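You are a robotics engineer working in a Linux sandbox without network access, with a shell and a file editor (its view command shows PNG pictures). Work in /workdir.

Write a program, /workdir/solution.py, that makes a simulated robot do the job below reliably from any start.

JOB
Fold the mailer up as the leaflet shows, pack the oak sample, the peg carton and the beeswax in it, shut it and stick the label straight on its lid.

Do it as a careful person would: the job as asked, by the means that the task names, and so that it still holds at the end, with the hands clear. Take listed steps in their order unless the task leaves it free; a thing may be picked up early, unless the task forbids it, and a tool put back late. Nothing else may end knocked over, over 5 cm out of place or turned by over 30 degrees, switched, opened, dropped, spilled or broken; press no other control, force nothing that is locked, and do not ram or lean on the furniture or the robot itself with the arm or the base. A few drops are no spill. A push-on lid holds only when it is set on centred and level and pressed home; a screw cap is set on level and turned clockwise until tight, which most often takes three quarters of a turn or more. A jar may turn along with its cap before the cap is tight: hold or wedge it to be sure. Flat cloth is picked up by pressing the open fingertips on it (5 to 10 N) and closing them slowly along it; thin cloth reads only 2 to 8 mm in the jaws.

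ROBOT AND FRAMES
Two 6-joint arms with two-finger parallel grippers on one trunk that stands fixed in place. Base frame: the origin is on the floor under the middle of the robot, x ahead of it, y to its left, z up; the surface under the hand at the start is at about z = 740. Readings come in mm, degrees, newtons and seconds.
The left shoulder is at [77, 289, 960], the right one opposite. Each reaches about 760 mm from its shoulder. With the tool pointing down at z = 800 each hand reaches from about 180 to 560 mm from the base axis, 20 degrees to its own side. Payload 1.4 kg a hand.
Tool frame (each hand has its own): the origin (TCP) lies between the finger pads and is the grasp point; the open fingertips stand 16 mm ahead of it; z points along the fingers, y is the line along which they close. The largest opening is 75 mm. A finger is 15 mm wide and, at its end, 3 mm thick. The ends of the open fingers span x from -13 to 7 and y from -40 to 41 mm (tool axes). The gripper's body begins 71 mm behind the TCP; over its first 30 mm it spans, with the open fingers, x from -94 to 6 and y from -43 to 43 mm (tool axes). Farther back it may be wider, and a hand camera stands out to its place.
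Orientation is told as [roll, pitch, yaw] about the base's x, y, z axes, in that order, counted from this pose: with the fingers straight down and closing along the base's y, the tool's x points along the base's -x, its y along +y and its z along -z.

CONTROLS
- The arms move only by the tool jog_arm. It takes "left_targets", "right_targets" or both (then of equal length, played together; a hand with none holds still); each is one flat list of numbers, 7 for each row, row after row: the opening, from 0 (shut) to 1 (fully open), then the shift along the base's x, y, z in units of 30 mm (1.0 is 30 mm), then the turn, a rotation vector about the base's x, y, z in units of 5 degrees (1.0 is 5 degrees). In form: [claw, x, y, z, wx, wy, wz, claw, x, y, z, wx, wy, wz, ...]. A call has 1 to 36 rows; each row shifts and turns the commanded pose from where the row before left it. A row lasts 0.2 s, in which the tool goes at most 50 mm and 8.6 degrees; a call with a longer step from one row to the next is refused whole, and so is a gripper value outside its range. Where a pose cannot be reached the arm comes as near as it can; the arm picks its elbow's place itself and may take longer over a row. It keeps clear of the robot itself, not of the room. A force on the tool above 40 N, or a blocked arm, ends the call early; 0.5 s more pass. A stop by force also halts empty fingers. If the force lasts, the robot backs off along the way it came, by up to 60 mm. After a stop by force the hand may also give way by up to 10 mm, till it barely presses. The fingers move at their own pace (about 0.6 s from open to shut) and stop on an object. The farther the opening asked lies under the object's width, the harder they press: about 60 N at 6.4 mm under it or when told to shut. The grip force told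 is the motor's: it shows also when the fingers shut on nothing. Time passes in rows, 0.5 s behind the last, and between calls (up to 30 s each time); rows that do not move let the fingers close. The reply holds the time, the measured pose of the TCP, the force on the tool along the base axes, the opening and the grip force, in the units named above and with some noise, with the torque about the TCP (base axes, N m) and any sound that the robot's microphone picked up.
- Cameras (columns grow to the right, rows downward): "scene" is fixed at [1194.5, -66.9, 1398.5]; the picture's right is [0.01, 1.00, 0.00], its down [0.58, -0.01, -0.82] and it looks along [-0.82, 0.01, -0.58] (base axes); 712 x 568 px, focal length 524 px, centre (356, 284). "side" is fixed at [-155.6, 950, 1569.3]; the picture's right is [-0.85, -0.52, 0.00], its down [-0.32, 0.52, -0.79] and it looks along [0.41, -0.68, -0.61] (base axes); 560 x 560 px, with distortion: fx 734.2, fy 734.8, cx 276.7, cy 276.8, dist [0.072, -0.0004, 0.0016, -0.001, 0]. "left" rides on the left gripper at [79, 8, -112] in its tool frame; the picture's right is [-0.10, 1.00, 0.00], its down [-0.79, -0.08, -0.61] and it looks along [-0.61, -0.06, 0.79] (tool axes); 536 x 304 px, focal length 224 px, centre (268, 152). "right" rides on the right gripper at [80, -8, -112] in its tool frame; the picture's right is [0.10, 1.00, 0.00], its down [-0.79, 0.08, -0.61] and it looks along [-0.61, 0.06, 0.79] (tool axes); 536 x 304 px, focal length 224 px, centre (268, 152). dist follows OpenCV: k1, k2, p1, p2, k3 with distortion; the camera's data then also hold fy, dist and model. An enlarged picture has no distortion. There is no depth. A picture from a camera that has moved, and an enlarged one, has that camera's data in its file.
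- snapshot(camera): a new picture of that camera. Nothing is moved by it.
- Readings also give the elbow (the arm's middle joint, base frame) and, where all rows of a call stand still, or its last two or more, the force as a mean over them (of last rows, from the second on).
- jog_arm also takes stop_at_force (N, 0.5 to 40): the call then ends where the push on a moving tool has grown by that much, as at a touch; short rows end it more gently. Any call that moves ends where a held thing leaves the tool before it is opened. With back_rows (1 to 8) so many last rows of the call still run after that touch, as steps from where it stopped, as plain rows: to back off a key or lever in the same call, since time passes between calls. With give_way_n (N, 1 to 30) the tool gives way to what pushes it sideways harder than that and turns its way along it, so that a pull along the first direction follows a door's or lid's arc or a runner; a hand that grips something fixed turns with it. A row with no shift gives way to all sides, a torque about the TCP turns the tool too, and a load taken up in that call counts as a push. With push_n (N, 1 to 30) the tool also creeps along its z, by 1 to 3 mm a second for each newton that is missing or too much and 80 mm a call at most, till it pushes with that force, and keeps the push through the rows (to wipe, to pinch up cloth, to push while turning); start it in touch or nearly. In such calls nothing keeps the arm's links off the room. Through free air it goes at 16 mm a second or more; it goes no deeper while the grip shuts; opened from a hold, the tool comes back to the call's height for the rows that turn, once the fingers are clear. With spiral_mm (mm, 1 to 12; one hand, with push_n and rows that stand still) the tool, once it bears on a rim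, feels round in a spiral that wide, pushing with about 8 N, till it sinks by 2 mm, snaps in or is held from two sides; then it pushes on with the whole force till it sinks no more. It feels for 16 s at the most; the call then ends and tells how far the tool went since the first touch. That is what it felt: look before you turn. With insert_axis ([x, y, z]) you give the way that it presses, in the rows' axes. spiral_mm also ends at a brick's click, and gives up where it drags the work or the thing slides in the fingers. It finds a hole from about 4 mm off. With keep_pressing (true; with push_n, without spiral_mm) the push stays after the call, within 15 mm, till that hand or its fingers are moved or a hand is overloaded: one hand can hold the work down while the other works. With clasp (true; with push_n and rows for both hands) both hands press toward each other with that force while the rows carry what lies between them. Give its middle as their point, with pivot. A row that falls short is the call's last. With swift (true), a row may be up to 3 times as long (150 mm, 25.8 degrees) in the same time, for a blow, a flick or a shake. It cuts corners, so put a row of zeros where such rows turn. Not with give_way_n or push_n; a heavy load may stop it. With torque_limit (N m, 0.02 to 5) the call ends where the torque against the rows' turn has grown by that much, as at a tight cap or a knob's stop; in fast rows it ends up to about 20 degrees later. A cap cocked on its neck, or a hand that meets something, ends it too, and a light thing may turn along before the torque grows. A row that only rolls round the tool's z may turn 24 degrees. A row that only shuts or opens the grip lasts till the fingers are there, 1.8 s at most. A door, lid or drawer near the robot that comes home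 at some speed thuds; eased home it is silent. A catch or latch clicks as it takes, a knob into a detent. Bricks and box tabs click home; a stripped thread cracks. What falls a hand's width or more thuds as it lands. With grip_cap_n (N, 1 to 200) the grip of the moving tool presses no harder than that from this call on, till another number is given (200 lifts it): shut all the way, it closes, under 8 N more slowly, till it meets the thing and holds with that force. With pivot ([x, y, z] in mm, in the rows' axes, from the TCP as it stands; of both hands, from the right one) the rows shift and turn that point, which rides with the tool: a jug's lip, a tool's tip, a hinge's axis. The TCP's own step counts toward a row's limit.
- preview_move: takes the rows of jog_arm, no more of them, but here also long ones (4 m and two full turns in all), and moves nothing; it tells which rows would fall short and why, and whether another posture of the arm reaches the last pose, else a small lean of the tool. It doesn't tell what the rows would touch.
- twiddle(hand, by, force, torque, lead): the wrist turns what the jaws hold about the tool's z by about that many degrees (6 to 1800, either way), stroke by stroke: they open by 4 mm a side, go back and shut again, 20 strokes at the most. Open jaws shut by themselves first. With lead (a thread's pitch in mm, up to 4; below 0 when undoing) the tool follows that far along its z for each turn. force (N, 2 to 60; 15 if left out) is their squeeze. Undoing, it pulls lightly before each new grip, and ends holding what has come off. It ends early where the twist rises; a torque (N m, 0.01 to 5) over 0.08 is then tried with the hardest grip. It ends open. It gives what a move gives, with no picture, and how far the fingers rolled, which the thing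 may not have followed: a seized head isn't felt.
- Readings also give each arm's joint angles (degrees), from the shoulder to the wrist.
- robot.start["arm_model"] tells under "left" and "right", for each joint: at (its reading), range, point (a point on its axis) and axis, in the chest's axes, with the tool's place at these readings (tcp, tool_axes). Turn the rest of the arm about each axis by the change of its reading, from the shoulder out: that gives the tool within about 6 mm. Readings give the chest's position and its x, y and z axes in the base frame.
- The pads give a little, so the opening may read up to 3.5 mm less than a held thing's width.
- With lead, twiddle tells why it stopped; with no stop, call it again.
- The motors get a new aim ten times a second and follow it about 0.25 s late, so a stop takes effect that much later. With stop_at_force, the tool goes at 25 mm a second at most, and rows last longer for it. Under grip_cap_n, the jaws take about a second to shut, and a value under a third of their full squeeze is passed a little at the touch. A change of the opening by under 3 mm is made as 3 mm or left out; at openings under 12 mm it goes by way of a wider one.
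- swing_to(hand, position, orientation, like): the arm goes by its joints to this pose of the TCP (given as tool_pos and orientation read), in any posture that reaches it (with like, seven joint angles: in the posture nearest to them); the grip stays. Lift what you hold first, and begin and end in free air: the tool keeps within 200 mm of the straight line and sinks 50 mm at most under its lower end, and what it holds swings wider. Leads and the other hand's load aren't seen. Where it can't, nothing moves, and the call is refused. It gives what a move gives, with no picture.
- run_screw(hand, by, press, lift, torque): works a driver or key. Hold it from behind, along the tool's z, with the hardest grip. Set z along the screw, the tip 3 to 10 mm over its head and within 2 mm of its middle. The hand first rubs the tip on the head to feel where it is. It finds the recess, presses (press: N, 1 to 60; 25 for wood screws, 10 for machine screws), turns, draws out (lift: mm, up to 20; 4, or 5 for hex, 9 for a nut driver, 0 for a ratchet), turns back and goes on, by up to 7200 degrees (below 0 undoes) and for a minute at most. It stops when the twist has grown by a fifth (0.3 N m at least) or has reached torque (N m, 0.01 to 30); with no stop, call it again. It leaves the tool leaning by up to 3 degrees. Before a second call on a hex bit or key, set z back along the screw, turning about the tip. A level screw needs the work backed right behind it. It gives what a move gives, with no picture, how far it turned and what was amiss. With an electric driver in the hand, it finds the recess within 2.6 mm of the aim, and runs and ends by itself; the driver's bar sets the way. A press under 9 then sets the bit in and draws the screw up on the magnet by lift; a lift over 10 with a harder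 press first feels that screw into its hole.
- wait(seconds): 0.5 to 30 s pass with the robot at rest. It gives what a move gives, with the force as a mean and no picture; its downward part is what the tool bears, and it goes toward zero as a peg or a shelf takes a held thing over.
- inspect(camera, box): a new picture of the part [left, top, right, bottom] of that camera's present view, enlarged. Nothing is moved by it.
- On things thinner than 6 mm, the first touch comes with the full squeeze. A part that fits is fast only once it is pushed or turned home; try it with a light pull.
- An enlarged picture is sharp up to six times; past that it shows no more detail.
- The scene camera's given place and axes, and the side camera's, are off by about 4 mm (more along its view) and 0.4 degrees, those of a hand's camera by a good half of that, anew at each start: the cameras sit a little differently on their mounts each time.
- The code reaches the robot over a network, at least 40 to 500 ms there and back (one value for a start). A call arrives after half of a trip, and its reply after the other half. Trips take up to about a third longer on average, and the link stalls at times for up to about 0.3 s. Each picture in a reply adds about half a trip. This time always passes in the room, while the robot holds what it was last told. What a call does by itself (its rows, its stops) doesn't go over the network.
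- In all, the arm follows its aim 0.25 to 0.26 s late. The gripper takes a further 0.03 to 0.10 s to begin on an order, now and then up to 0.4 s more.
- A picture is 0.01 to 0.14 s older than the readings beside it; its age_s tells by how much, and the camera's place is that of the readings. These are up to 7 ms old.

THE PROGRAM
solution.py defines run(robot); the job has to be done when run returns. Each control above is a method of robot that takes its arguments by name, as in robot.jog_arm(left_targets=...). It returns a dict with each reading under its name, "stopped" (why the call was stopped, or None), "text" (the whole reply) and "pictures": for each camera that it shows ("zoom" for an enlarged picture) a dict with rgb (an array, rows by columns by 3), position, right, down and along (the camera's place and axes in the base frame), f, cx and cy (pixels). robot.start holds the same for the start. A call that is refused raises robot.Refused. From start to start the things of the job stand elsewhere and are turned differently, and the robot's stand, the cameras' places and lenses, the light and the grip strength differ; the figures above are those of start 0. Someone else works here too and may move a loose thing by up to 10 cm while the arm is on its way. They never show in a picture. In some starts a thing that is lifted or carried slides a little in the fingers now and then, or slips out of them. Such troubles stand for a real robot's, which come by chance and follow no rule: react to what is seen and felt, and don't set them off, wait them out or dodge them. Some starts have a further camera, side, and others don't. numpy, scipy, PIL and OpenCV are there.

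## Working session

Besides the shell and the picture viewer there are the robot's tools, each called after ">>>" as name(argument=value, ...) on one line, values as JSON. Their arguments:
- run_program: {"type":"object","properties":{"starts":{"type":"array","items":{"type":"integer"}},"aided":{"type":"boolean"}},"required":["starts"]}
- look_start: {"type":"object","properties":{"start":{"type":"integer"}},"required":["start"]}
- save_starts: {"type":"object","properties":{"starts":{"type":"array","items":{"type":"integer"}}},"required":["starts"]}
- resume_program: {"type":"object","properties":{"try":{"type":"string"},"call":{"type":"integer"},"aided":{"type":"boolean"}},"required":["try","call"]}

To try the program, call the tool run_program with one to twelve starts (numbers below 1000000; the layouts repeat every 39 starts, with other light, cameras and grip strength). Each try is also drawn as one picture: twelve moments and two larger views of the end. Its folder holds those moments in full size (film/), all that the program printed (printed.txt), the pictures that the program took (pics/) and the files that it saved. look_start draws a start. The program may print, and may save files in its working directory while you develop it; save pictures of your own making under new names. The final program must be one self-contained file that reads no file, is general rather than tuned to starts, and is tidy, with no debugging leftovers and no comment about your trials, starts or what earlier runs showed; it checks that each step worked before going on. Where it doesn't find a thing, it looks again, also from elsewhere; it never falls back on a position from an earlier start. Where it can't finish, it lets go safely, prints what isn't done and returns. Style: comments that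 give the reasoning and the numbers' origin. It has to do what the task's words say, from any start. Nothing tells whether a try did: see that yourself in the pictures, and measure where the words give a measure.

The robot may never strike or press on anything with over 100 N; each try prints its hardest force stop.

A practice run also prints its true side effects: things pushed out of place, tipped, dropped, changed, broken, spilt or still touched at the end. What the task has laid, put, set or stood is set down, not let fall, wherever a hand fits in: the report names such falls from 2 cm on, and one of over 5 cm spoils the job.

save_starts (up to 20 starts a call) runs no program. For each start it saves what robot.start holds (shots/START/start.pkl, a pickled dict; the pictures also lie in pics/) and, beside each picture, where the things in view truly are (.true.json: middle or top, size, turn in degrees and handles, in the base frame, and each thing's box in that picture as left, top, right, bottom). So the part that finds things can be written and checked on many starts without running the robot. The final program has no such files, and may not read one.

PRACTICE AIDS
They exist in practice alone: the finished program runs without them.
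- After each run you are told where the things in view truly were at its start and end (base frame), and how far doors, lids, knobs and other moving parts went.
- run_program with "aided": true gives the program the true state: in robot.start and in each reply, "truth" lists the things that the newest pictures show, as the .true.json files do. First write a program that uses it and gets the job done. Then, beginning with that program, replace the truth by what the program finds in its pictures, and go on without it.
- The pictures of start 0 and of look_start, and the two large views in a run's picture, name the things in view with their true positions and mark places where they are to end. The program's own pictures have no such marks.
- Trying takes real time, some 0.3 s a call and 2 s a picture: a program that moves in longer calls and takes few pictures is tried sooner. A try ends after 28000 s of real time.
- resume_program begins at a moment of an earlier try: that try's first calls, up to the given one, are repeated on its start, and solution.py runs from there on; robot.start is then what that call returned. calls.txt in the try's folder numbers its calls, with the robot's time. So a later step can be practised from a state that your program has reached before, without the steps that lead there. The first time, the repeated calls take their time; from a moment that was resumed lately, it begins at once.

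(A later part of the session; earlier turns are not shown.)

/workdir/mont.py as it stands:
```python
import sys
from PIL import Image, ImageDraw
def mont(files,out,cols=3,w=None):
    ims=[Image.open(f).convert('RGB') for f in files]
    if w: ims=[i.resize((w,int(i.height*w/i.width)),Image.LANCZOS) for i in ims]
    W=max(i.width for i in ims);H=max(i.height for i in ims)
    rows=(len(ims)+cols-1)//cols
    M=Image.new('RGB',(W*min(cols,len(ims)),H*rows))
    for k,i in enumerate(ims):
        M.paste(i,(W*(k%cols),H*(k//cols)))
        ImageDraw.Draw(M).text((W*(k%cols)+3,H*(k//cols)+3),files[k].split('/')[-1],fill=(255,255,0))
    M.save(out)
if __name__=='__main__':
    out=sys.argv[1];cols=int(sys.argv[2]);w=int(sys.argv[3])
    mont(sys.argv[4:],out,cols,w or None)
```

```bash
cd /workdir; R=runs/004_start32; cut -c1-600 $R/printed.txt; ls $R/pics | grep png | tr '\n' ' '; python3 mont.py tmp/a.png 3 0 $(ls $R/pics/*zoom.png | head -6);  python3 mont.py tmp/b.png 4 530 $(ls $R/pics/*zoom.png | tail -10)
```

```text
start 0.0 None [[326.5, 216.8, 955.3], [1.1, 1.4, -0.1], [-0.5, 0.9, 0.6], 75.0, [323.2, -92.3, 956.7], [0.2, -1.0, 0.3], [-0.2, 0.1, 0.5]] ['scene', 'right', 'left', 'side']
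moved 2.8 None [[412.2, 199.3, 902.4], [1.3, 2.2, 0.0], [-8.2, 1.3, -2.4], 75.0, [323.4, -92.3, 956.7], [0.2, -1.0, 0.3], [0.3, 0.6, 0.4]] []
clock: 2.8
left_tool_pos: [412.2, 199.3, 902.4]
left_orientation: [1.3, 2.2, 0.0]
left_contact_force: [-8.2, 1.3, -2.4]
left_wrist_torque: [-0.01, 0.06, -0.02]
left_width: 75.0
left_grip_force: 0.1
left_joint angles: [14.5, 34.5, 0.0, 77.7, 70.3, 90.7, 14.5]
left_elbow: [223.9, 258.0, 1178.1]
right_tool_pos: [323.4, -92.3, 956.7]
right_orientation: [0.2, -1.0, 0.3]
right_contact_force: [0.3, 0.6, 0.4]
right_wrist_torque: [-0.01, 0.01, 0.02]
right_width: 75.0
right_grip_force: 0.0
right_joint angles: [34.3, 21.1, 0.0, 84.6, 73.4, 90.4, 34.0]
right_elbow: [155.0, -235.0, 1205.9]
left joints allow a turn about the tool's z of: [140.0, -100.0]
chest position: [0.0, -0.0, 959.9]
chest axes: [[1.0, 0.0, 0.0], [0.0, 1.0, 0.0], [0.0, 0.0, 1.0]]
still 3.5 None [[412.3, 199.4, 902.4], [1.3, 2.1, 0.1], [-5.1, 0.8, -0.5], 75.0, [323.4, -92.3, 956.7], [0.2, -1.0, 0.3], [-0.1, -0.6, -0.3]] []
still 4.3 None [[412.4, 199.4, 902.5], [1.3, 2.1, 0.1], [-4.7, 1.2, -0.1], 75.0, [323.4, -92.3, 956.7], [0.2, -1.0, 0.3], [0.2, 0.1, 0.4]] []
still 5.2 None [[412.4, 199.5, 902.5], [1.3, 2.1, 0.1], [-4.9, 0.5, -1.0], 75.0, [323.4, -92.3, 956.7], [0.2, -1.0, 0.3], [0.7, -0.6, 0.9]] []
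yaw 8.5 None [[418.1, 201.8, 895.8], [-0.1, 1.4, -89.5], [7.6, -3.9, 1.1], 75.0, [323.4, -92.3, 956.7], [0.2, -1.0, 0.3], [-0.3, 0.0, 0.1]] []
tilt 10.6 None [[420.5, 199.7, 897.2], [44.9, 0.7, -89.0], [4.0, -2.3, 0.6], 0.0, [323.4, -92.3, 956.7], [0.2, -1.0, 0.3], [0.3, -0.1, -0.3]] []
tilt 16.5 None [[420.3, 200.1, 897.2], [1.0, -42.8, -0.1], [6.6, -3.0, 0.2], 38.1, [323.3, -92.2, 956.6], [0.2, -1.0, 0.3], [0.0, -0.9, 0.6]] []
{'stopped': None, 'text': 'left hand would fall short: row 1 (row 1: the arm is stretched; short by 322.0 mm and 0.0 degrees; no clear posture reaches the last pose from here)', 'left hand would fall short': 'row 1 (row 1: the arm is stretched; short by 322.0 mm and 0.0 degrees; no clear posture reaches the last pose from here)', 'truth': [{'name': 'mailer', 'centre': [353.0, -7.0, 741.0], 'size': [186.0, 118.0, 3.0], 'yaw': -92.0, 'tilt': 0, 'foot_top_z': [740.0, 743.0]}, {'name': 'oak sample', 'centre': [530.0, 212.0, 748.0], 'size': [95.0, 52.0, 16.0], 'yaw': 17.0, 'tilt': 0, 'foot_top_z': 
000_left.png 000_right.png 000_scene.png 000_side.png 001_zoom.png 002_zoom.png 003_zoom.png 004_zoom.png 005_zoom.png 006_zoom.png 012_zoom.png 013_zoom.png 015_zoom.png 016_zoom.png 019_zoom.png 020_zoom.png 021_zoom.png 024_zoom.png 025_zoom.png 026_zoom.png 
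```

View /workdir/tmp/a.png

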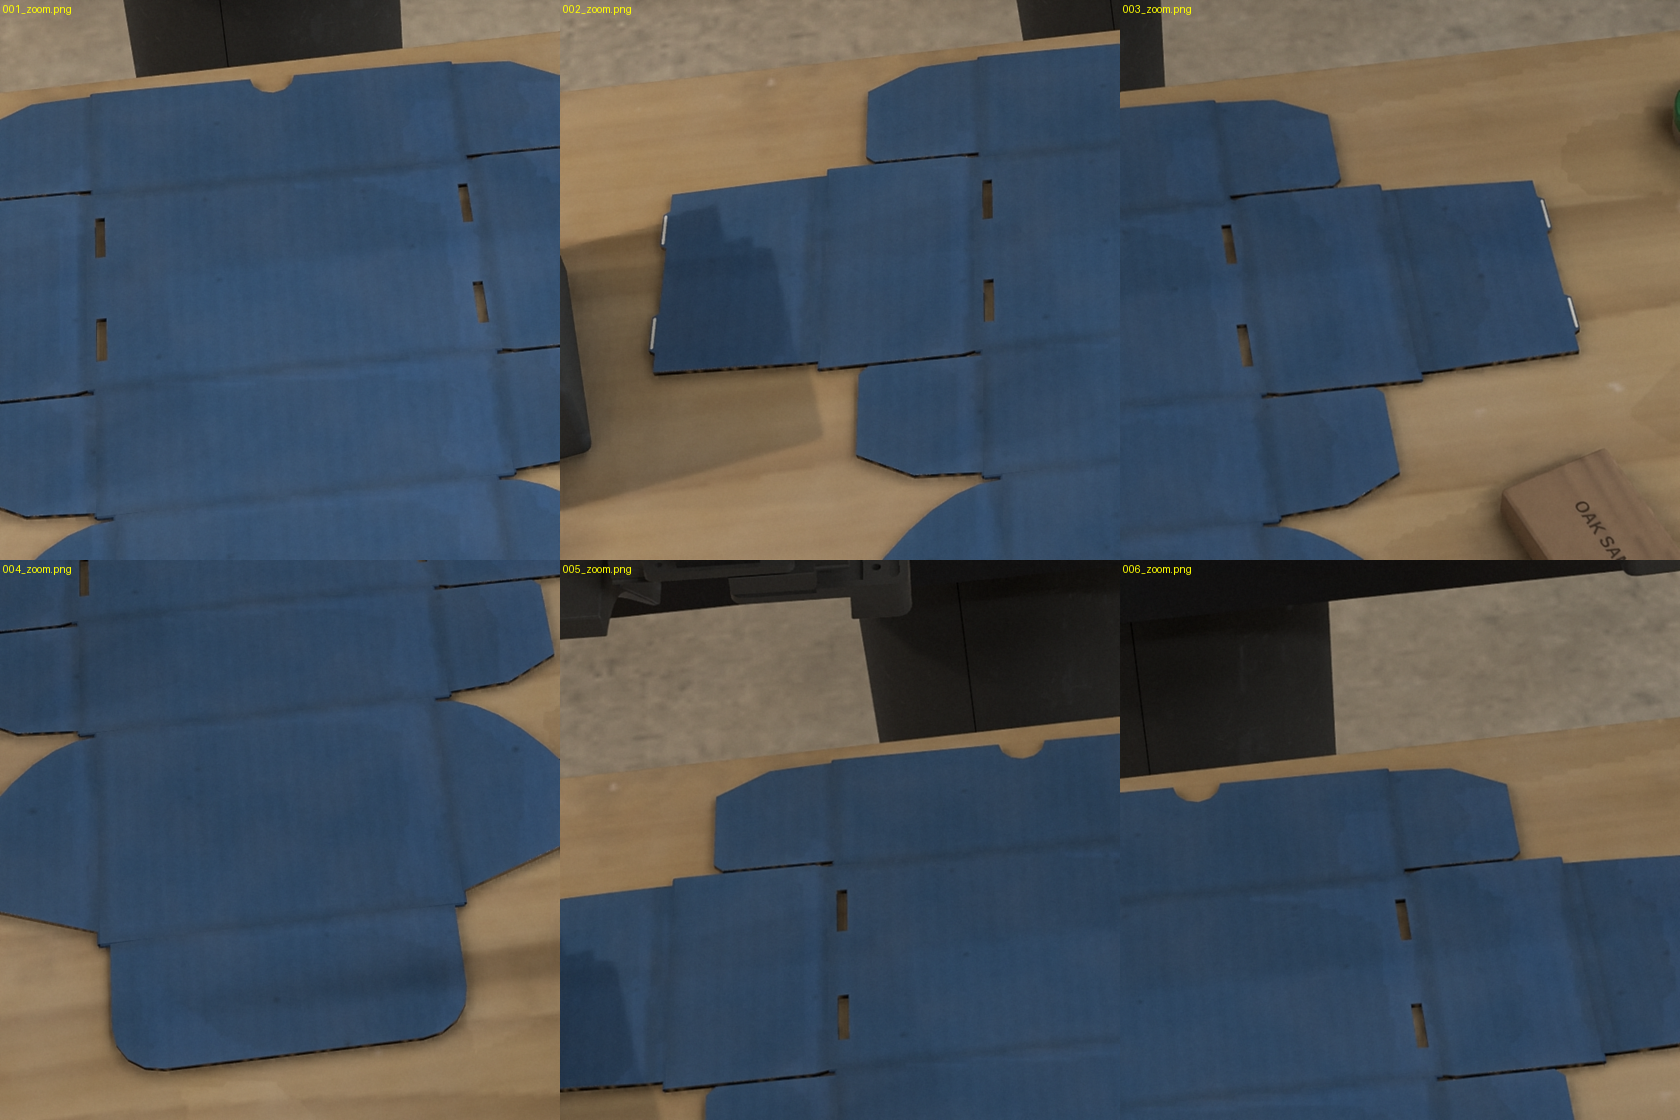

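View /workdir/tmp/b.png

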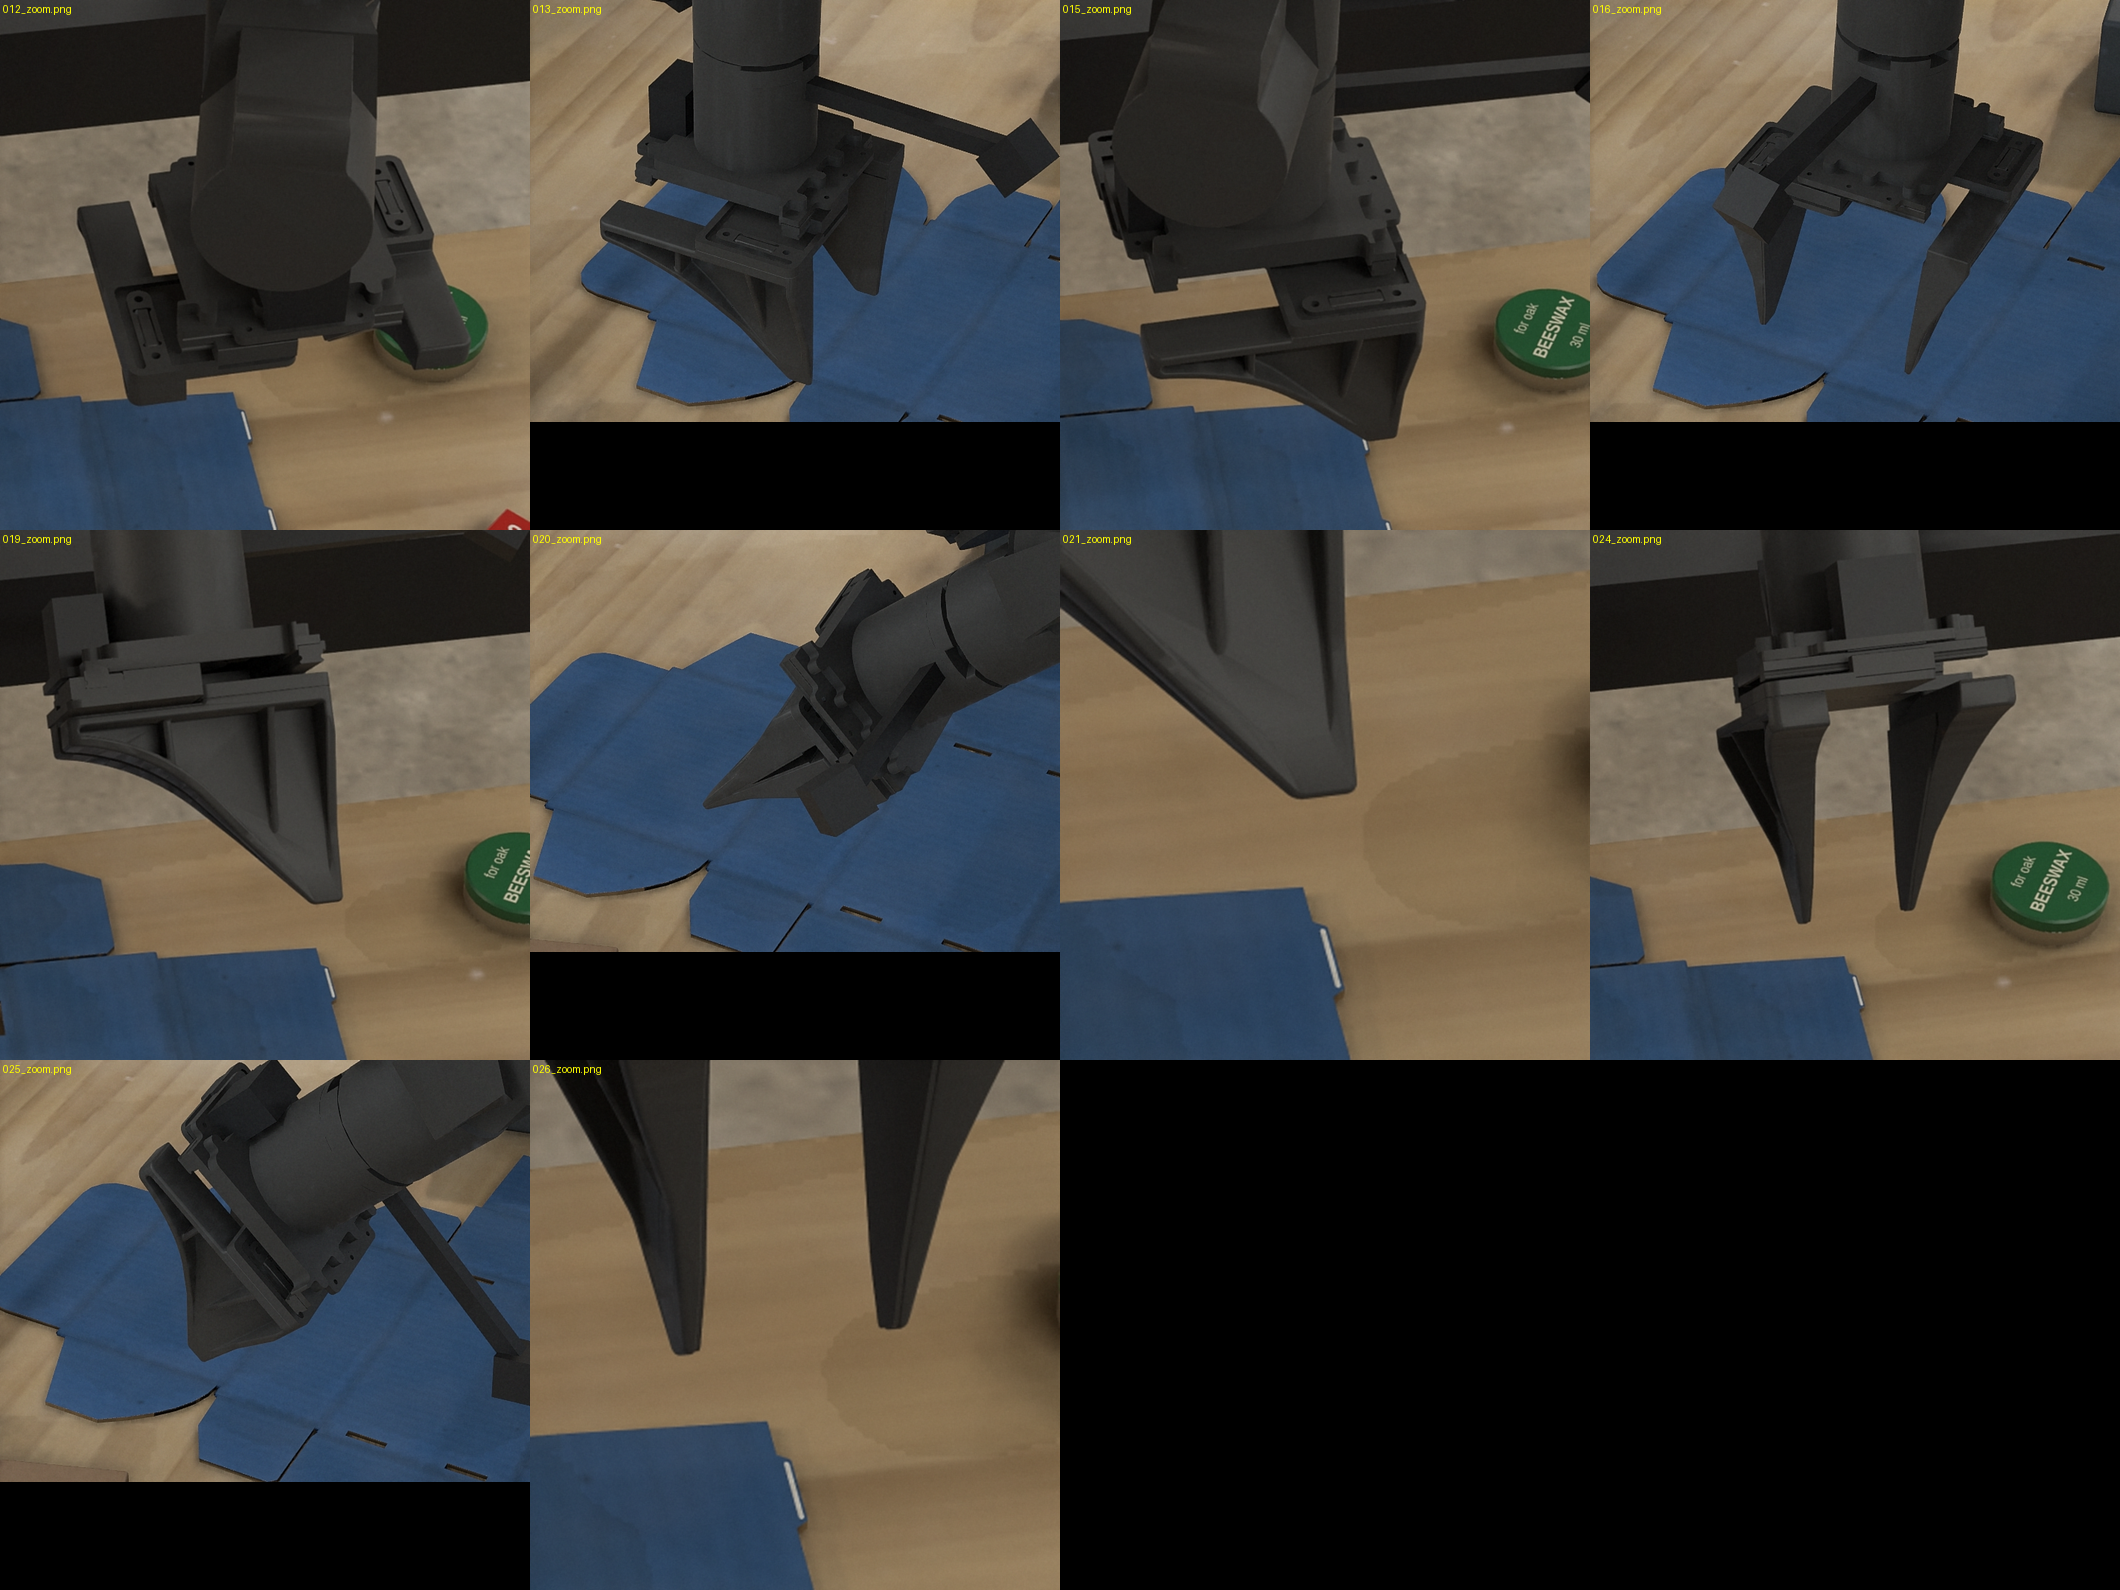

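```bash
cd /workdir
cat > src/dev.py <<'E'
import numpy as np, json
from scipy.spatial.transform import Rotation as Rot
R0=np.diag([-1.,1,-1])
def rpy2R(o): return Rot.from_euler('xyz',o,degrees=True).as_matrix()@R0
def R2rpy(R): return Rot.from_matrix(R@R0).as_euler('xyz',degrees=True)
def rv(ax,deg): return Rot.from_rotvec(np.array(ax,float)/np.linalg.norm(ax)*np.radians(deg)).as_matrix()
X,Y,Z=np.eye(3)
def proj(c,P):
    d=np.array(P)-c['position']; z=d@c['along']
    return np.array([c['cx']+c['f']*(d@c['right'])/z, c['cy']+c['f']*(d@c['down'])/z]), z
class Dev:
    def __init__(s,robot,cams=None):
        s.robot=robot; s.r=robot.start
        s.cams=cams or {k:v for k,v in robot.start['pictures'].items() if k in('scene','side')}
        s.cmd={h:[*s.pose(h),s.r[h+'_width']/75] for h in('left','right')}
        s.tr={}; s.n=0; s.upd(s.r)
    def upd(s,r):
        for t in r.get('truth',[]): s.tr[t['name']]=t
        s.fresh=[t['name'] for t in r.get('truth',[])]
    def pose(s,h): return np.array(s.r[h+'_tool_pos'],float),rpy2R(s.r[h+'_orientation'])
    def tip(s,h):
        p,R=s.pose(h); return p+16*R[:,2]
    def frame(s):
        m=s.tr['mailer']; return np.array([*m['centre'][:2],740.]),rv(Z,m['yaw'])
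    def zoom(s,name,P,half):
        c=s.cams[name]; p,z=proj(c,P); h=half*c['f']/z
        r=s.robot.inspect(camera=name,box=[int(p[0]-h),int(p[1]-h),int(p[0]+h),int(p[1]+h)]); s.n+=1; s.upd(r); return r
    def snap(s,name):
        r=s.robot.snapshot(camera=name); s.n+=1; s.upd(r); return r
    def path(s,step=20,astep=6,tail=0,kw={},**hands):
        """hands: list of (pos,R,opening) waypoints"""
        rows={h:[] for h in hands}
        n=len(next(iter(hands.values())))
        for i in range(n):
            k=1
            for h,w in hands.items():
                p,R,o=w[i]; c=s.cmd[h]
                k=max(k,np.ceil(np.linalg.norm(p-c[0])/step-1e-6),np.ceil(np.degrees(Rot.from_matrix(R@c[1].T).magnitude())/astep-1e-6))
            for h,w in hands.items():
                p,R,o=w[i]; c=s.cmd[h]
                rows[h]+=[[o,*((p-c[0])/k/30),*(np.degrees(Rot.from_matrix(R@c[1].T).as_rotvec())/k/5)]]*int(k)
                s.cmd[h]=[np.array(p,float),R,o]
        for h in hands: rows[h]+=[[s.cmd[h][2],0,0,0,0,0,0]]*tail
        N=len(rows[h])
        for a in range(0,N,36):
            s.r=s.robot.jog_arm(**{h+'_targets':[float(x) for row in rows[h][a:a+36] for x in row] for h in hands},**kw); s.n+=1; s.upd(s.r)
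            if s.r['stopped']:
                print('  STOP',s.r['stopped'])
                for h in hands: s.cmd[h][:2]=s.pose(h)
                break
        extra=[l for l in s.r['text'].split('\n') if not any(l.startswith(k) for k in('clock','left_','right_','chest','left joints allow','right joints allow'))]
        if extra: print('  ',extra)
        return s.r
    def go(s,h,tip,R,o,**k): return s.path(**{h:[(np.array(tip)-16*R[:,2],R,o)]},**k)
    def show(s,tag,hs=('left','right')):
        c,M=s.frame(); m=s.tr['mailer']
        out=f"{s.n} {tag} t={s.r['clock']} M={m['centre']},{m['yaw']},{m['tilt']}"
        for h in hs:
            p,R=s.pose(h)
            out+=f" | {h[0]} tip{np.round(M.T@(s.tip(h)-c),1)} lag{np.round(M.T@(p-s.cmd[h][0]),1)} F{np.round(M.T@s.r[h+'_contact_force'],1)} w{s.r[h+'_width']}"
        out+=' '+' '.join(''.join(w[0] for w in n.split()[1:])+f"={s.tr[n]['now']:.0f}" for n in s.fresh if abs(s.tr[n].get('now',0))>=1)
        print(out)
E
cat > mk.sh <<'E'
#!/bin/bash
# usage: mk.sh files... -> solution.py
cat "$@" > /workdir/solution.py; python3 -m py_compile /workdir/solution.py
E
chmod +x mk.sh
cat > src/e1.py <<'E'
def run(robot):
    d=Dev(robot); c,M=d.frame(); U,V=M[:,0],M[:,1]
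    W=lambda u,v,z: c+M@np.array([u,v,z])
    B=M@rv(Z,90)   # yaw 0 tool when the mailer is at -90
    RL=rv(V,-25)@B@R0
    RR=rv(U,30)@rv(Z,90)@B@R0
    d.path(left=[(W(-60,30,70),RL,0)],right=[(W(50,-150,90),RR,0)],step=30); d.show('above')
    d.go('left',W(-60,30,-20),RL,0,kw=dict(stop_at_force=6),step=5); d.show('touch')
    d.path(left=[tuple(d.cmd['left'])],tail=2); d.show('still')
    p=d.cmd['left'][0]
    for k in range(3):
        d.path(left=[(p-Z*3*(k+1),RL,0)],tail=2); d.show('press')
    d.go('right',W(50,-140,20),RR,0); d.show('r')
    d.go('right',W(50,-140,-20),RR,0,kw=dict(stop_at_force=5),step=5); d.show('touch')
    d.zoom('scene',W(50,-120,10),60)
    p=d.cmd['right'][0]
    for k in range(5):
        d.path(right=[(p+V*6*(k+1)-Z*2,RR,0)],tail=2,step=3); d.show('push')
    d.zoom('scene',W(50,-120,10),60)
    p=d.cmd['right'][0]
    for k in range(5):
        d.path(right=[(p+V*2*(k+1)+Z*4*(k+1),RR,0)],tail=2,step=3); d.show('lift')
    d.zoom('scene',W(50,-120,10),60)
E
./mk.sh src/dev.py src/e1.py
```

```text
(no output)
```

>>> run_program(starts=[32], aided=true)

```text
start 32: the program ran to its end; ended at 29 s after 21 calls; force stops 0; side effects: care box is still touched; picture: runs/005_start32/film.png
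truly, at the start (base frame, mm): mailer middle [353.0, -7.0, 741.0], turned -92.0 degrees; oak sample middle [530.0, 212.0, 748.0], turned 17.0 degrees; mailer inside top [357.0, -7.0, 743.0], turned -92.0 degrees; peg carton middle [457.0, 341.0, 748.0], turned 40.0 degrees; beeswax middle [287.0, 333.0, 748.0], turned 145.0 degrees; label middle [359.0, -343.0, 815.0], turned -80.0 degrees; mailer left inner wall middle [359.0, 196.0, 741.0], turned to 0.0 degrees (shut 90.0, open 0.0); mailer right outer wall middle [349.0, -134.0, 741.0], turned to -0.0 degrees (shut 90.0, open 0.0); mailer left wall top middle [358.0, 159.0, 741.0], turned to 0.0 degrees (shut 90.0, open 0.0); mailer right front ear middle [257.0, -120.0, 741.0], turned to -0.0 degrees (shut 90.0, open 0.0); mailer right wall top middle [348.0, -172.0, 741.0], turned to 0.0 degrees (shut 90.0, open 0.0); mailer left outer wall middle [357.0, 121.0, 741.0], turned to -0.0 degrees (shut 90.0, open 0.0); mailer right inner wall middle [347.0, -210.0, 741.0], turned to 0.0 degrees (shut 90.0, open 0.0); mailer left front ear middle [264.0, 112.0, 741.0], turned to -0.0 degrees (shut 90.0, open 0.0); mailer front wall middle [260.0, -4.0, 741.0], turned to 0.0 degrees (shut 90.0, open 0.0); mailer right back ear middle [442.0, -125.0, 741.0], turned to 0.0 degrees (shut 90.0, open 0.0)
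truly, at the end (base frame, mm): mailer middle [353.0, -7.0, 741.0], turned -92.0 degrees; oak sample middle [530.0, 212.0, 748.0], turned 17.0 degrees; mailer inside top [357.0, -7.0, 743.0], turned -92.0 degrees; peg carton middle [457.0, 341.0, 748.0], turned 40.0 degrees; beeswax middle [287.0, 333.0, 748.0], turned 145.0 degrees; label middle [359.0, -343.0, 815.0], turned -80.0 degrees; mailer left outer wall middle [357.0, 121.0, 741.0], turned to 0.0 degrees (shut 90.0, open 0.0); mailer left back ear middle [448.0, 107.0, 741.0], turned to 0.0 degrees (shut 90.0, open 0.0); mailer right front ear middle [257.0, -120.0, 742.0], turned to -0.0 degrees (shut 90.0, open 0.0); mailer left wall top middle [358.0, 159.0, 741.0], turned to -0.0 degrees (shut 90.0, open 0.0); mailer back wall middle [447.0, -9.0, 741.0], turned to 0.0 degrees (shut 90.0, open 0.0); mailer front wall middle [260.0, -4.0, 742.0], turned to -0.0 degrees (shut 90.0, open 0.0); mailer left front ear middle [264.0, 112.0, 741.0], turned to 0.0 degrees (shut 90.0, open 0.0); mailer left inner wall middle [359.0, 196.0, 741.0], turned to -0.0 degrees (shut 90.0, open 0.0); mailer right outer wall middle [349.0, -135.0, 741.0], turned to -0.0 degrees (shut 90.0, open 0.0); mailer right wall top middle [348.0, -172.0, 741.0], turned to 0.0 degrees (shut 90.0, open 0.0)
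truly, parts that move: mailer left inner wall turns from 90 (shut) to 0 (open) degrees: 0 at the start, 0 to 0 on the way, -0 at the end; mailer right outer wall turns from 90 (shut) to 0 (open) degrees: -0 at the start, -0 to -0 on the way, -0 at the end; mailer left wall top turns from 90 (shut) to 0 (open) degrees: 0 at the start, 0 to 0 on the way, -0 at the end; mailer right front ear turns from 90 (shut) to 0 (open) degrees: -0 at the start, -0 to -0 on the way, -0 at the end; mailer right wall top turns from 90 (shut) to 0 (open) degrees: 0 at the start, 0 to 0 on the way, 0 at the end; mailer left outer wall turns from 90 (shut) to 0 (open) degrees: -0 at the start, -0 to -0 on the way, 0 at the end; mailer right inner wall turns from 90 (shut) to 0 (open) degrees: 0 at the start, 0 to 0 on the way, 0 at the end; mailer left front ear turns from 90 (shut) to 0 (open) degrees: -0 at the start, -0 to -0 on the way, 0 at the end
meet the robot's body; short by 16.0 mm and 0.0 degrees)"]
7 r t=13.2 M=[353.0, -7.0, 741.0],-92.0,0 | l tip[-80.3  25.9   1.6] lag[-19.5  -4.2  31. ] F[-1.6  0.2  6.5] w0.0 | r tip[  55.3 -120.    61.2] lag[ 4.5 21.3 41.8] F[ 1.3 -0.6  2.5] w0.0 
   ["right hand out of reach, approached as far as the arm can: row 1 (row 1: the arm would meet the robot's body; short by 4.0 mm and 0.0 degrees)"]
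8 touch t=14.0 M=[353.0, -7.0, 741.0],-92.0,0 | l tip[-80.2  25.9   1.6] lag[-19.4  -4.2  31. ] F[-0.4 -0.5  6. ] w0.0 | r tip[  54.9 -120.    60.5] lag[ 4.1 21.3 81.1] F[ 0.  -0.4  2.1] w0.0 
10 push t=15.8 M=[353.0, -7.0, 741.0],-92.0,0 | l tip[-80.1  25.8   1.6] lag[-19.3  -4.3  31. ] F[-0.7 -0.7  6.8] w0.0 | r tip[  57.1 -115.9   58.6] lag[ 6.2 19.4 81.2] F[ 1.6 -1.4  1.6] w0.0 
11 push t=17.2 M=[353.0, -7.0, 741.0],-92.0,0 | l tip[-80.1  25.8   1.6] lag[-19.3  -4.3  31. ] F[-0.9 -0.   5.9] w0.0 | r tip[  59.8 -110.6   57.2] lag[ 8.8 18.7 79.8] F[ 2.9 -1.4  0.9] w0.0 
12 push t=18.6 M=[353.0, -7.0, 741.0],-92.0,0 | l tip[-80.   25.8   1.6] lag[-19.2  -4.3  31. ] F[-1.  -0.2  6.3] w0.0 | r tip[  60.2 -105.2   56.9] lag[ 9.1 18.  79.5] F[ 4.1 -2.3  0.8] w0.0 
13 push t=20.0 M=[353.0, -7.0, 741.0],-92.0,0 | l tip[-80.   25.8   1.6] lag[-19.2  -4.3  31. ] F[-0.5 -1.6  6.8] w0.0 | r tip[ 61.1 -98.2  56.8] lag[10.1 19.  79.4] F[ 2.3 -1.9  0.1] w0.0 
14 push t=21.4 M=[353.0, -7.0, 741.0],-92.0,0 | l tip[-80.   25.8   1.7] lag[-19.2  -4.3  31. ] F[-0.8 -1.1  6.4] w0.0 | r tip[ 60.2 -91.7  57.5] lag[ 9.2 19.5 80. ] F[ 1.9 -1.9  1.3] w0.0 
16 lift t=22.9 M=[353.0, -7.0, 741.0],-92.0,0 | l tip[-79.9  25.7   1.7] lag[-19.1  -4.4  31. ] F[-0.4 -1.6  5.2] w0.0 | r tip[ 59.2 -88.7  59.1] lag[ 8.2 20.5 77.6] F[ 2.1 -1.3 -0.7] w0.0 
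17 lift t=24.3 M=[353.0, -7.0, 741.0],-92.0,0 | l tip[-79.9  25.7   1.7] lag[-19.1  -4.4  31. ] F[-0.8 -0.2  5.7] w0.0 | r tip[ 59.  -86.8  60.7] lag[ 8.  20.4 75.2] F[ 0.8 -1.4 -1.3] w0.0 
18 lift t=25.7 M=[353.0, -7.0, 741.0],-92.0,0 | l tip[-79.9  25.7   1.7] lag[-19.1  -4.4  31. ] F[-0.3 -0.4  6.7] w0.0 | r tip[ 60.4 -85.   63.1] lag[ 9.2 20.2 73.6] F[ 0.  -1.3 -2. ] w0.0 
19 lift t=27.1 M=[353.0, -7.0, 741.0],-92.0,0 | l tip[-79.8  25.7   1.7] lag[-19.   -4.4  31. ] F[ 0.4 -0.2  6.1] w0.0 | r tip[ 60.9 -83.   65.7] lag[ 9.8 20.2 72.2] F[ 0.4 -1.2 -2.9] w0.0 
20 lift t=28.6 M=[353.0, -7.0, 741.0],-92.0,0 | l tip[-79.8  25.7   1.7] lag[-19.   -4.4  31. ] F[-0.3 -0.9  6.5] w0.0 | r tip[ 59.9 -80.9  70.4] lag[ 8.8 20.3 72.9] F[-0.7 -0.3 -1.7] w0.0
```

```bash
cd /workdir; R=runs/005_start32; head -14 $R/printed.txt | cut -c1-500
```

```text
   ["right hand out of reach, approached as far as the arm can: row 14 (row 14: the arm would meet the robot's body; short by 11.0 mm and 5.0 degrees)"]
1 above t=3.4 M=[353.0, -7.0, 741.0],-92.0,0 | l tip[-78.7  19.3  75.3] lag[-24.4 -10.6  20.2] F[-1.6 -3.   0. ] w0.0 | r tip[  59.6 -121.4   96.7] lag[ 8.5 22.  21.2] F[-2.8  1.3  0. ] w0.0 
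2 touch t=7.2 M=[353.0, -7.0, 741.0],-92.0,0 | l tip[-80.3  25.7   3.5] lag[-19.3  -4.5  23.9] F[-0.2 -2.8  2.7] w0.0 | r tip[  59.6 -121.5   96.7] lag[ 8.5 21.9 21.2] F[-3.6  0.5  0. ] w0.0 
3 still t=8.4 M=[353.0, -7.0, 741.0],-92.0,0 | l tip[-80.5  25.7   3.6] lag[-19.5  -4.5  24. ] F[ 0.3 -0.5  2.2] w0.0 | r tip[  59.7 -121.5   96.7] lag[ 8.6 21.9 21.2] F[-3.   1.5 -0.9] w0.0 
4 press t=9.6 M=[353.0, -7.0, 741.0],-92.0,0 | l tip[-80.5  26.1   2. ] lag[-19.5  -4.1  25.4] F[-0.3 -0.2  2.1] w0.0 | r tip[  59.7 -121.6   96.7] lag[ 8.6 21.8 21.2] F[-2.8  0.3 -0.5] w0.0 
5 press t=10.8 M=[353.0, -7.0, 741.0],-92.0,0 | l tip[-80.5  26.    1.8] lag[-19.5  -4.2  28.2] F[ 0.4 -1.   3.1] w0.0 | r tip[  59.7 -121.6   96.7] lag[ 8.6 21.8 21.2] F[-2.9  1.9 -1. ] w0.0 
6 press t=12.0 M=[353.0, -7.0, 741.0],-92.0,0 | l tip[-80.4  25.9   1.7] lag[-19.5  -4.2  31.1] F[-0.2 -1.1  5.7] w0.0 | r tip[  59.7 -121.6   96.7] lag[ 8.6 21.8 21.2] F[-2.9  0.9 -0.4] w0.0 
   ["right hand out of reach, approached as far as the arm can: row 3 (row 3: the arm would meet the robot's body; short by 16.0 mm and 0.0 degrees)"]
7 r t=13.2 M=[353.0, -7.0, 741.0],-92.0,0 | l tip[-80.3  25.9   1.6] lag[-19.5  -4.2  31. ] F[-1.6  0.2  6.5] w0.0 | r tip[  55.3 -120.    61.2] lag[ 4.5 21.3 41.8] F[ 1.3 -0.6  2.5] w0.0 
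   ["right hand out of reach, approached as far as the arm can: row 1 (row 1: the arm would meet the robot's body; short by 4.0 mm and 0.0 degrees)"]
8 touch t=14.0 M=[353.0, -7.0, 741.0],-92.0,0 | l tip[-80.2  25.9   1.6] lag[-19.4  -4.2  31. ] F[-0.4 -0.5  6. ] w0.0 | r tip[  54.9 -120.    60.5] lag[ 4.1 21.3 81.1] F[ 0.  -0.4  2.1] w0.0 
10 push t=15.8 M=[353.0, -7.0, 741.0],-92.0,0 | l tip[-80.1  25.8   1.6] lag[-19.3  -4.3  31. ] F[-0.7 -0.7  6.8] w0.0 | r tip[  57.1 -115.9   58.6] lag[ 6.2 19.4 81.2] F[ 1.6 -1.4  1.6] w0.0 
11 push t=17.2 M=[353.0, -7.0, 741.0],-92.0,0 | l tip[-80.1  25.8   1.6] lag[-19.3  -4.3  31. ] F[-0.9 -0.   5.9] w0.0 | r tip[  59.8 -110.6   57.2] lag[ 8.8 18.7 79.8] F[ 2.9 -1.4  0.9] w0.0 
12 push t=18.6 M=[353.0, -7.0, 741.0],-92.0,0 | l tip[-80.   25.8   1.6] lag[-19.2  -4.3  31. ] F[-1.  -0.2  6.3] w0.0 | r tip[  60.2 -105.2   56.9] lag[ 9.1 18.  79.5] F[ 4.1 -2.3  0.8] w0.0 
```

View /workdir/runs/005_start32/film.png

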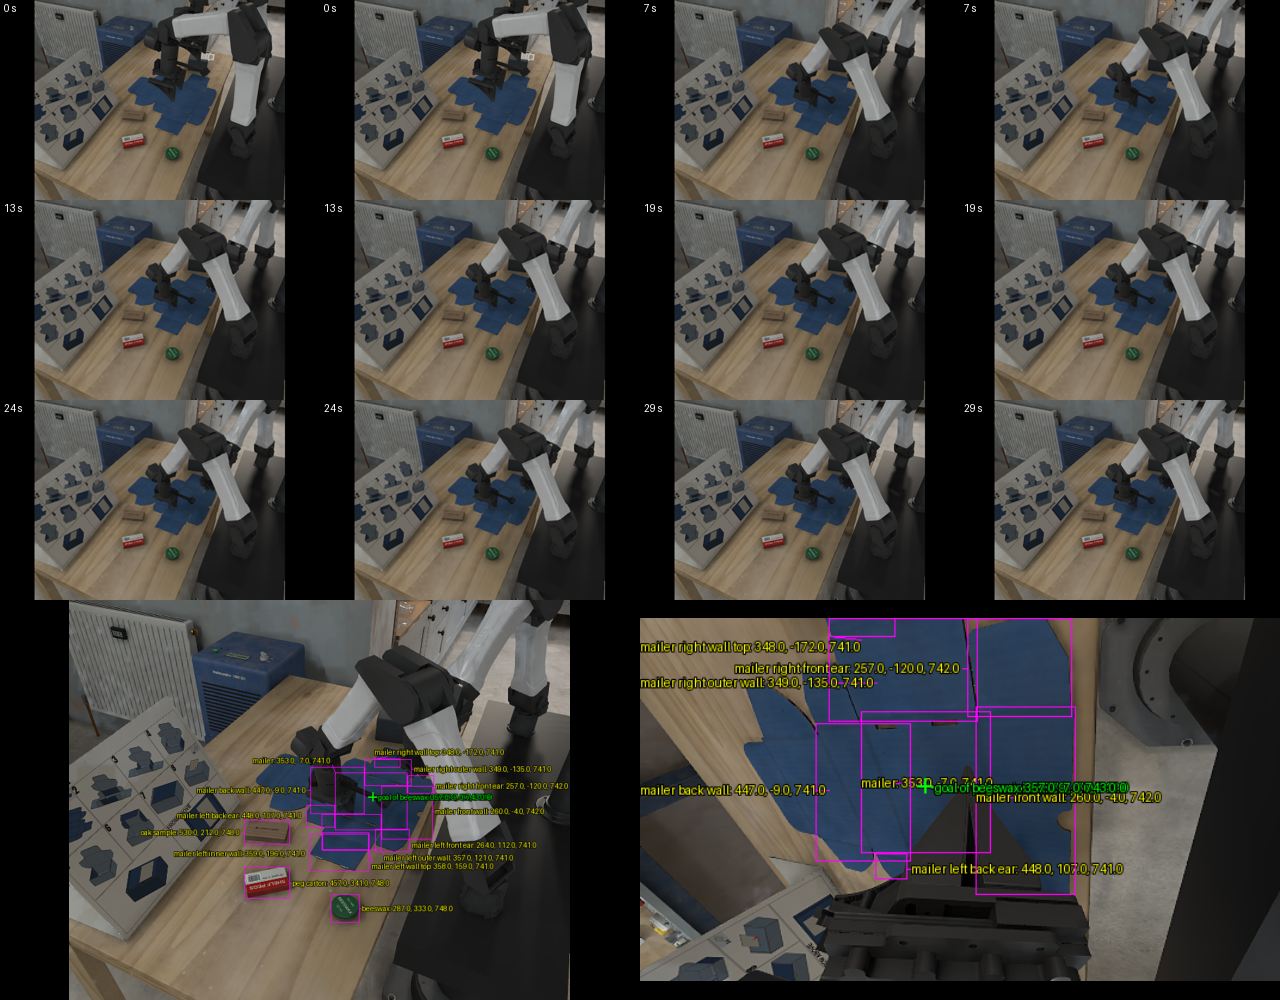

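```bash
cd /workdir; cat > src/e2.py <<'E'
def run(robot):
    d=Dev(robot); c,M=d.frame(); U,V=M[:,0],M[:,1]
    W=lambda u,v,z: c+M@np.array([u,v,z])
    B=M@rv(Z,90)   # yaw 0 tool when the mailer is at -90
    RR=rv(V,20)@B@R0
    RL=rv(V,-30)@B@R0
    d.path(left=[(W(-260,0,70),RL,0)],right=[(W(40,0,70),RR,0)],step=30); d.show('above')
    d.go('right',W(40,0,10),RR,0,tail=1); d.show('r',['right'])
    d.path(right=[tuple(d.cmd['right'])],kw=dict(push_n=8,keep_pressing=True),tail=8); d.show('press',['right'])
    d.go('left',W(-255,0,12),RL,0,tail=1); d.show('l')
    d.go('left',W(-255,0,-4),RL,0,tail=1,step=3); d.show('touch',['left'])
    d.zoom('side',W(-240,0,10),40)
    p=d.cmd['left'][0]
    for k in range(7):
        d.path(left=[(p+U*5*(k+1),RL,0)],tail=1,step=3); d.show('push',['left'])
    d.zoom('side',W(-240,0,10),40)
    p=d.cmd['left'][0]
    for k in range(5):
        d.path(left=[(p+U*1*(k+1)+Z*4*(k+1),RL,0)],tail=1,step=3); d.show('lift',['left'])
    d.zoom('side',W(-240,0,10),40)
    d.show('end')
E
./mk.sh src/dev.py src/e2.py
```

```text
(no output)
```

>>> run_program(starts=[32], aided=true)

```text
start 32: the program ran to its end; ended at 24 s after 20 calls; force stops 0; side effects: care box is still touched; picture: runs/006_start32/film.png
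truly, at the start (base frame, mm): mailer middle [353.0, -7.0, 741.0], turned -92.0 degrees; oak sample middle [530.0, 212.0, 748.0], turned 17.0 degrees; mailer inside top [357.0, -7.0, 743.0], turned -92.0 degrees; peg carton middle [457.0, 341.0, 748.0], turned 40.0 degrees; beeswax middle [287.0, 333.0, 748.0], turned 145.0 degrees; label middle [359.0, -343.0, 815.0], turned -80.0 degrees; mailer left inner wall middle [359.0, 196.0, 741.0], turned to 0.0 degrees (shut 90.0, open 0.0); mailer right outer wall middle [349.0, -134.0, 741.0], turned to -0.0 degrees (shut 90.0, open 0.0); mailer left wall top middle [358.0, 159.0, 741.0], turned to 0.0 degrees (shut 90.0, open 0.0); mailer right front ear middle [257.0, -120.0, 741.0], turned to -0.0 degrees (shut 90.0, open 0.0); mailer right wall top middle [348.0, -172.0, 741.0], turned to 0.0 degrees (shut 90.0, open 0.0); mailer left outer wall middle [357.0, 121.0, 741.0], turned to -0.0 degrees (shut 90.0, open 0.0); mailer right inner wall middle [347.0, -210.0, 741.0], turned to 0.0 degrees (shut 90.0, open 0.0); mailer left front ear middle [264.0, 112.0, 741.0], turned to -0.0 degrees (shut 90.0, open 0.0); mailer front wall middle [260.0, -4.0, 741.0], turned to 0.0 degrees (shut 90.0, open 0.0); mailer right back ear middle [442.0, -125.0, 741.0], turned to 0.0 degrees (shut 90.0, open 0.0)
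truly, at the end (base frame, mm): mailer middle [353.0, -5.0, 741.0], turned -92.0 degrees; oak sample middle [530.0, 212.0, 748.0], turned 17.0 degrees; mailer inside top [357.0, -5.0, 743.0], turned -92.0 degrees; peg carton middle [457.0, 341.0, 748.0], turned 40.0 degrees; beeswax middle [287.0, 333.0, 748.0], turned 145.0 degrees; label middle [359.0, -343.0, 815.0], turned -80.0 degrees; mailer left inner wall middle [359.0, 198.0, 742.0], turned to 0.0 degrees (shut 90.0, open 0.0); mailer left wall top middle [358.0, 160.0, 742.0], turned to -0.0 degrees (shut 90.0, open 0.0); mailer right outer wall middle [350.0, -133.0, 742.0], turned to 0.0 degrees (shut 90.0, open 0.0); mailer left outer wall middle [357.0, 123.0, 742.0], turned to 0.0 degrees (shut 90.0, open 0.0); mailer back wall middle [447.0, -8.0, 742.0], turned to 0.0 degrees (shut 90.0, open 0.0); mailer front wall middle [260.0, -3.0, 742.0], turned to 0.0 degrees (shut 90.0, open 0.0); mailer right back ear middle [442.0, -124.0, 742.0], turned to 0.0 degrees (shut 90.0, open 0.0); mailer right wall top middle [349.0, -171.0, 742.0], turned to -0.0 degrees (shut 90.0, open 0.0); mailer right front ear middle [258.0, -119.0, 742.0], turned to 0.0 degrees (shut 90.0, open 0.0); mailer left back ear middle [449.0, 108.0, 742.0], turned to 0.0 degrees (shut 90.0, open 0.0)
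truly, parts that move: mailer left inner wall turns from 90 (shut) to 0 (open) degrees: 0 at the start, 0 to 0 on the way, 0 at the end; mailer right outer wall turns from 90 (shut) to 0 (open) degrees: -0 at the start, -0 to -0 on the way, 0 at the end; mailer left wall top turns from 90 (shut) to 0 (open) degrees: 0 at the start, 0 to 0 on the way, -0 at the end; mailer right front ear turns from 90 (shut) to 0 (open) degrees: -0 at the start, -0 to -0 on the way, 0 at the end; mailer right wall top turns from 90 (shut) to 0 (open) degrees: 0 at the start, 0 to 0 on the way, -0 at the end; mailer left outer wall turns from 90 (shut) to 0 (open) degrees: -0 at the start, -0 to -0 on the way, 0 at the end; mailer right inner wall turns from 90 (shut) to 0 (open) degrees: 0 at the start, 0 to 0 on the way, -0 at the end; mailer left front ear turns from 90 (shut) to 0 (open) degrees: -0 at the start, -0 to -0 on the way, -0 at the end
1 above t=1.8 M=[353.0, -7.0, 741.0],-92.0,0 | l tip[-251.5   -1.    60.2] lag[ 0.6 -1.1  4.1] F[ 2.2 -3.5  1.1] w0.0 | r tip[32.8  1.  60.1] lag[-1.8  0.9  5.2] F[ 1.6 -2.5  3.1] w0.0 
2 r t=3.2 M=[353.0, -7.0, 741.0],-92.0,0 | r tip[38.3  1.7 15.5] lag[-1.8  1.6  5.6] F[-1.6  0.1  2.2] w0.0 
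3 press t=5.6 M=[353.0, -6.0, 741.0],-92.0,0 | r tip[36.3  1.   3.7] lag[-4.8  0.9 -6.2] F[ 4.6 -4.   9.1] w0.0 
4 l t=7.0 M=[353.0, -6.0, 741.0],-92.0,0 | l tip[-254.9    1.4   16.1] lag[-0.8  1.3  4.1] F[0.2 0.4 1.4] w0.0 | r tip[35.5  1.4  3.8] lag[-5.5  1.3 -6.2] F[ 5.3 -3.9 10.8] w0.0 
5 touch t=9.0 M=[353.0, -5.0, 741.0],-92.0,0 | l tip[-254.     2.3    2.5] lag[-0.9  2.2  6.5] F[-0.3 -0.9  3. ] w0.0 
7 push t=10.3 M=[353.0, -5.0, 741.0],-92.0,0 | l tip[-252.3    2.3    2.6] lag[-4.2  2.1  6.6] F[-2.5 -0.1  3.6] w0.0 
8 push t=11.6 M=[353.0, -5.0, 741.0],-92.0,0 | l tip[-251.9    2.4    2.6] lag[-8.7  2.3  6.6] F[-5.6  3.4  5.4] w0.0 
9 push t=12.8 M=[353.0, -5.0, 741.0],-92.0,0 | l tip[-251.9    2.2    2.6] lag[-13.6   2.1   6.7] F[-6.9  3.2  6.3] w0.0 
10 push t=13.9 M=[353.0, -5.0, 741.0],-92.0,0 | l tip[-250.9    2.4    2.3] lag[-17.5   2.2   6.4] F[-9.1  1.1  6.8] w0.0 
11 push t=15.2 M=[353.0, -5.0, 741.0],-92.0,0 | l tip[-236.1    5.7    2.1] lag[-7.6  5.5  6.3] F[-1.8  2.4  5.8] w0.0 
12 push t=16.4 M=[353.0, -5.0, 741.0],-92.0,0 | l tip[-235.8    5.6    2. ] lag[-12.3   5.3   6.2] F[-6.7  3.7  6.3] w0.0 
13 push t=17.6 M=[353.0, -5.0, 741.0],-92.0,0 | l tip[-235.6    5.6    2. ] lag[-17.1   5.2   6.2] F[-8.4  2.   7.3] w0.0 
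15 lift t=18.9 M=[353.0, -5.0, 741.0],-92.0,0 | l tip[-235.5    5.8    1.9] lag[-17.8   5.5   2.2] F[-7.9  2.6  4.9] w0.0 
16 lift t=20.1 M=[353.0, -5.0, 741.0],-92.0,0 | l tip[-235.4    5.8    1.9] lag[-18.6   5.5  -1.7] F[-7.   3.7  2.3] w0.0 
17 lift t=21.3 M=[353.0, -5.0, 741.0],-92.0,0 | l tip[-235.4    5.5    2.1] lag[-19.5   5.2  -5.5] F[-6.7  3.6 -0.6] w0.0 
18 lift t=22.5 M=[353.0, -5.0, 741.0],-92.0,0 | l tip[-235.1    4.9    1.9] lag[-20.1   4.6  -9.6] F[-8.3  4.7 -1.8] w0.0 
19 lift t=23.7 M=[353.0, -5.0, 741.0],-92.0,0 | l tip[-216.6    2.    10.3] lag[-3.4  1.9 -5.6] F[-0.8  3.6 -2.5] w0.0 
20 end t=23.7 M=[353.0, -5.0, 741.0],-92.0,0 | l tip[-216.6    2.    10.3] lag[-3.4  1.9 -5.6] F[-0.8  3.6 -2.5] w0.0 | r tip[36.   1.5  3.6] lag[-6.   1.5 -6.4] F[ 4.7 -3.9 11.4] w0.0
```

```bash
cd /workdir; R=runs/006_start32; python3 mont.py tmp/a.png 3 450 $(ls $R/pics/*zoom.png)
```

```text
(no output)
```

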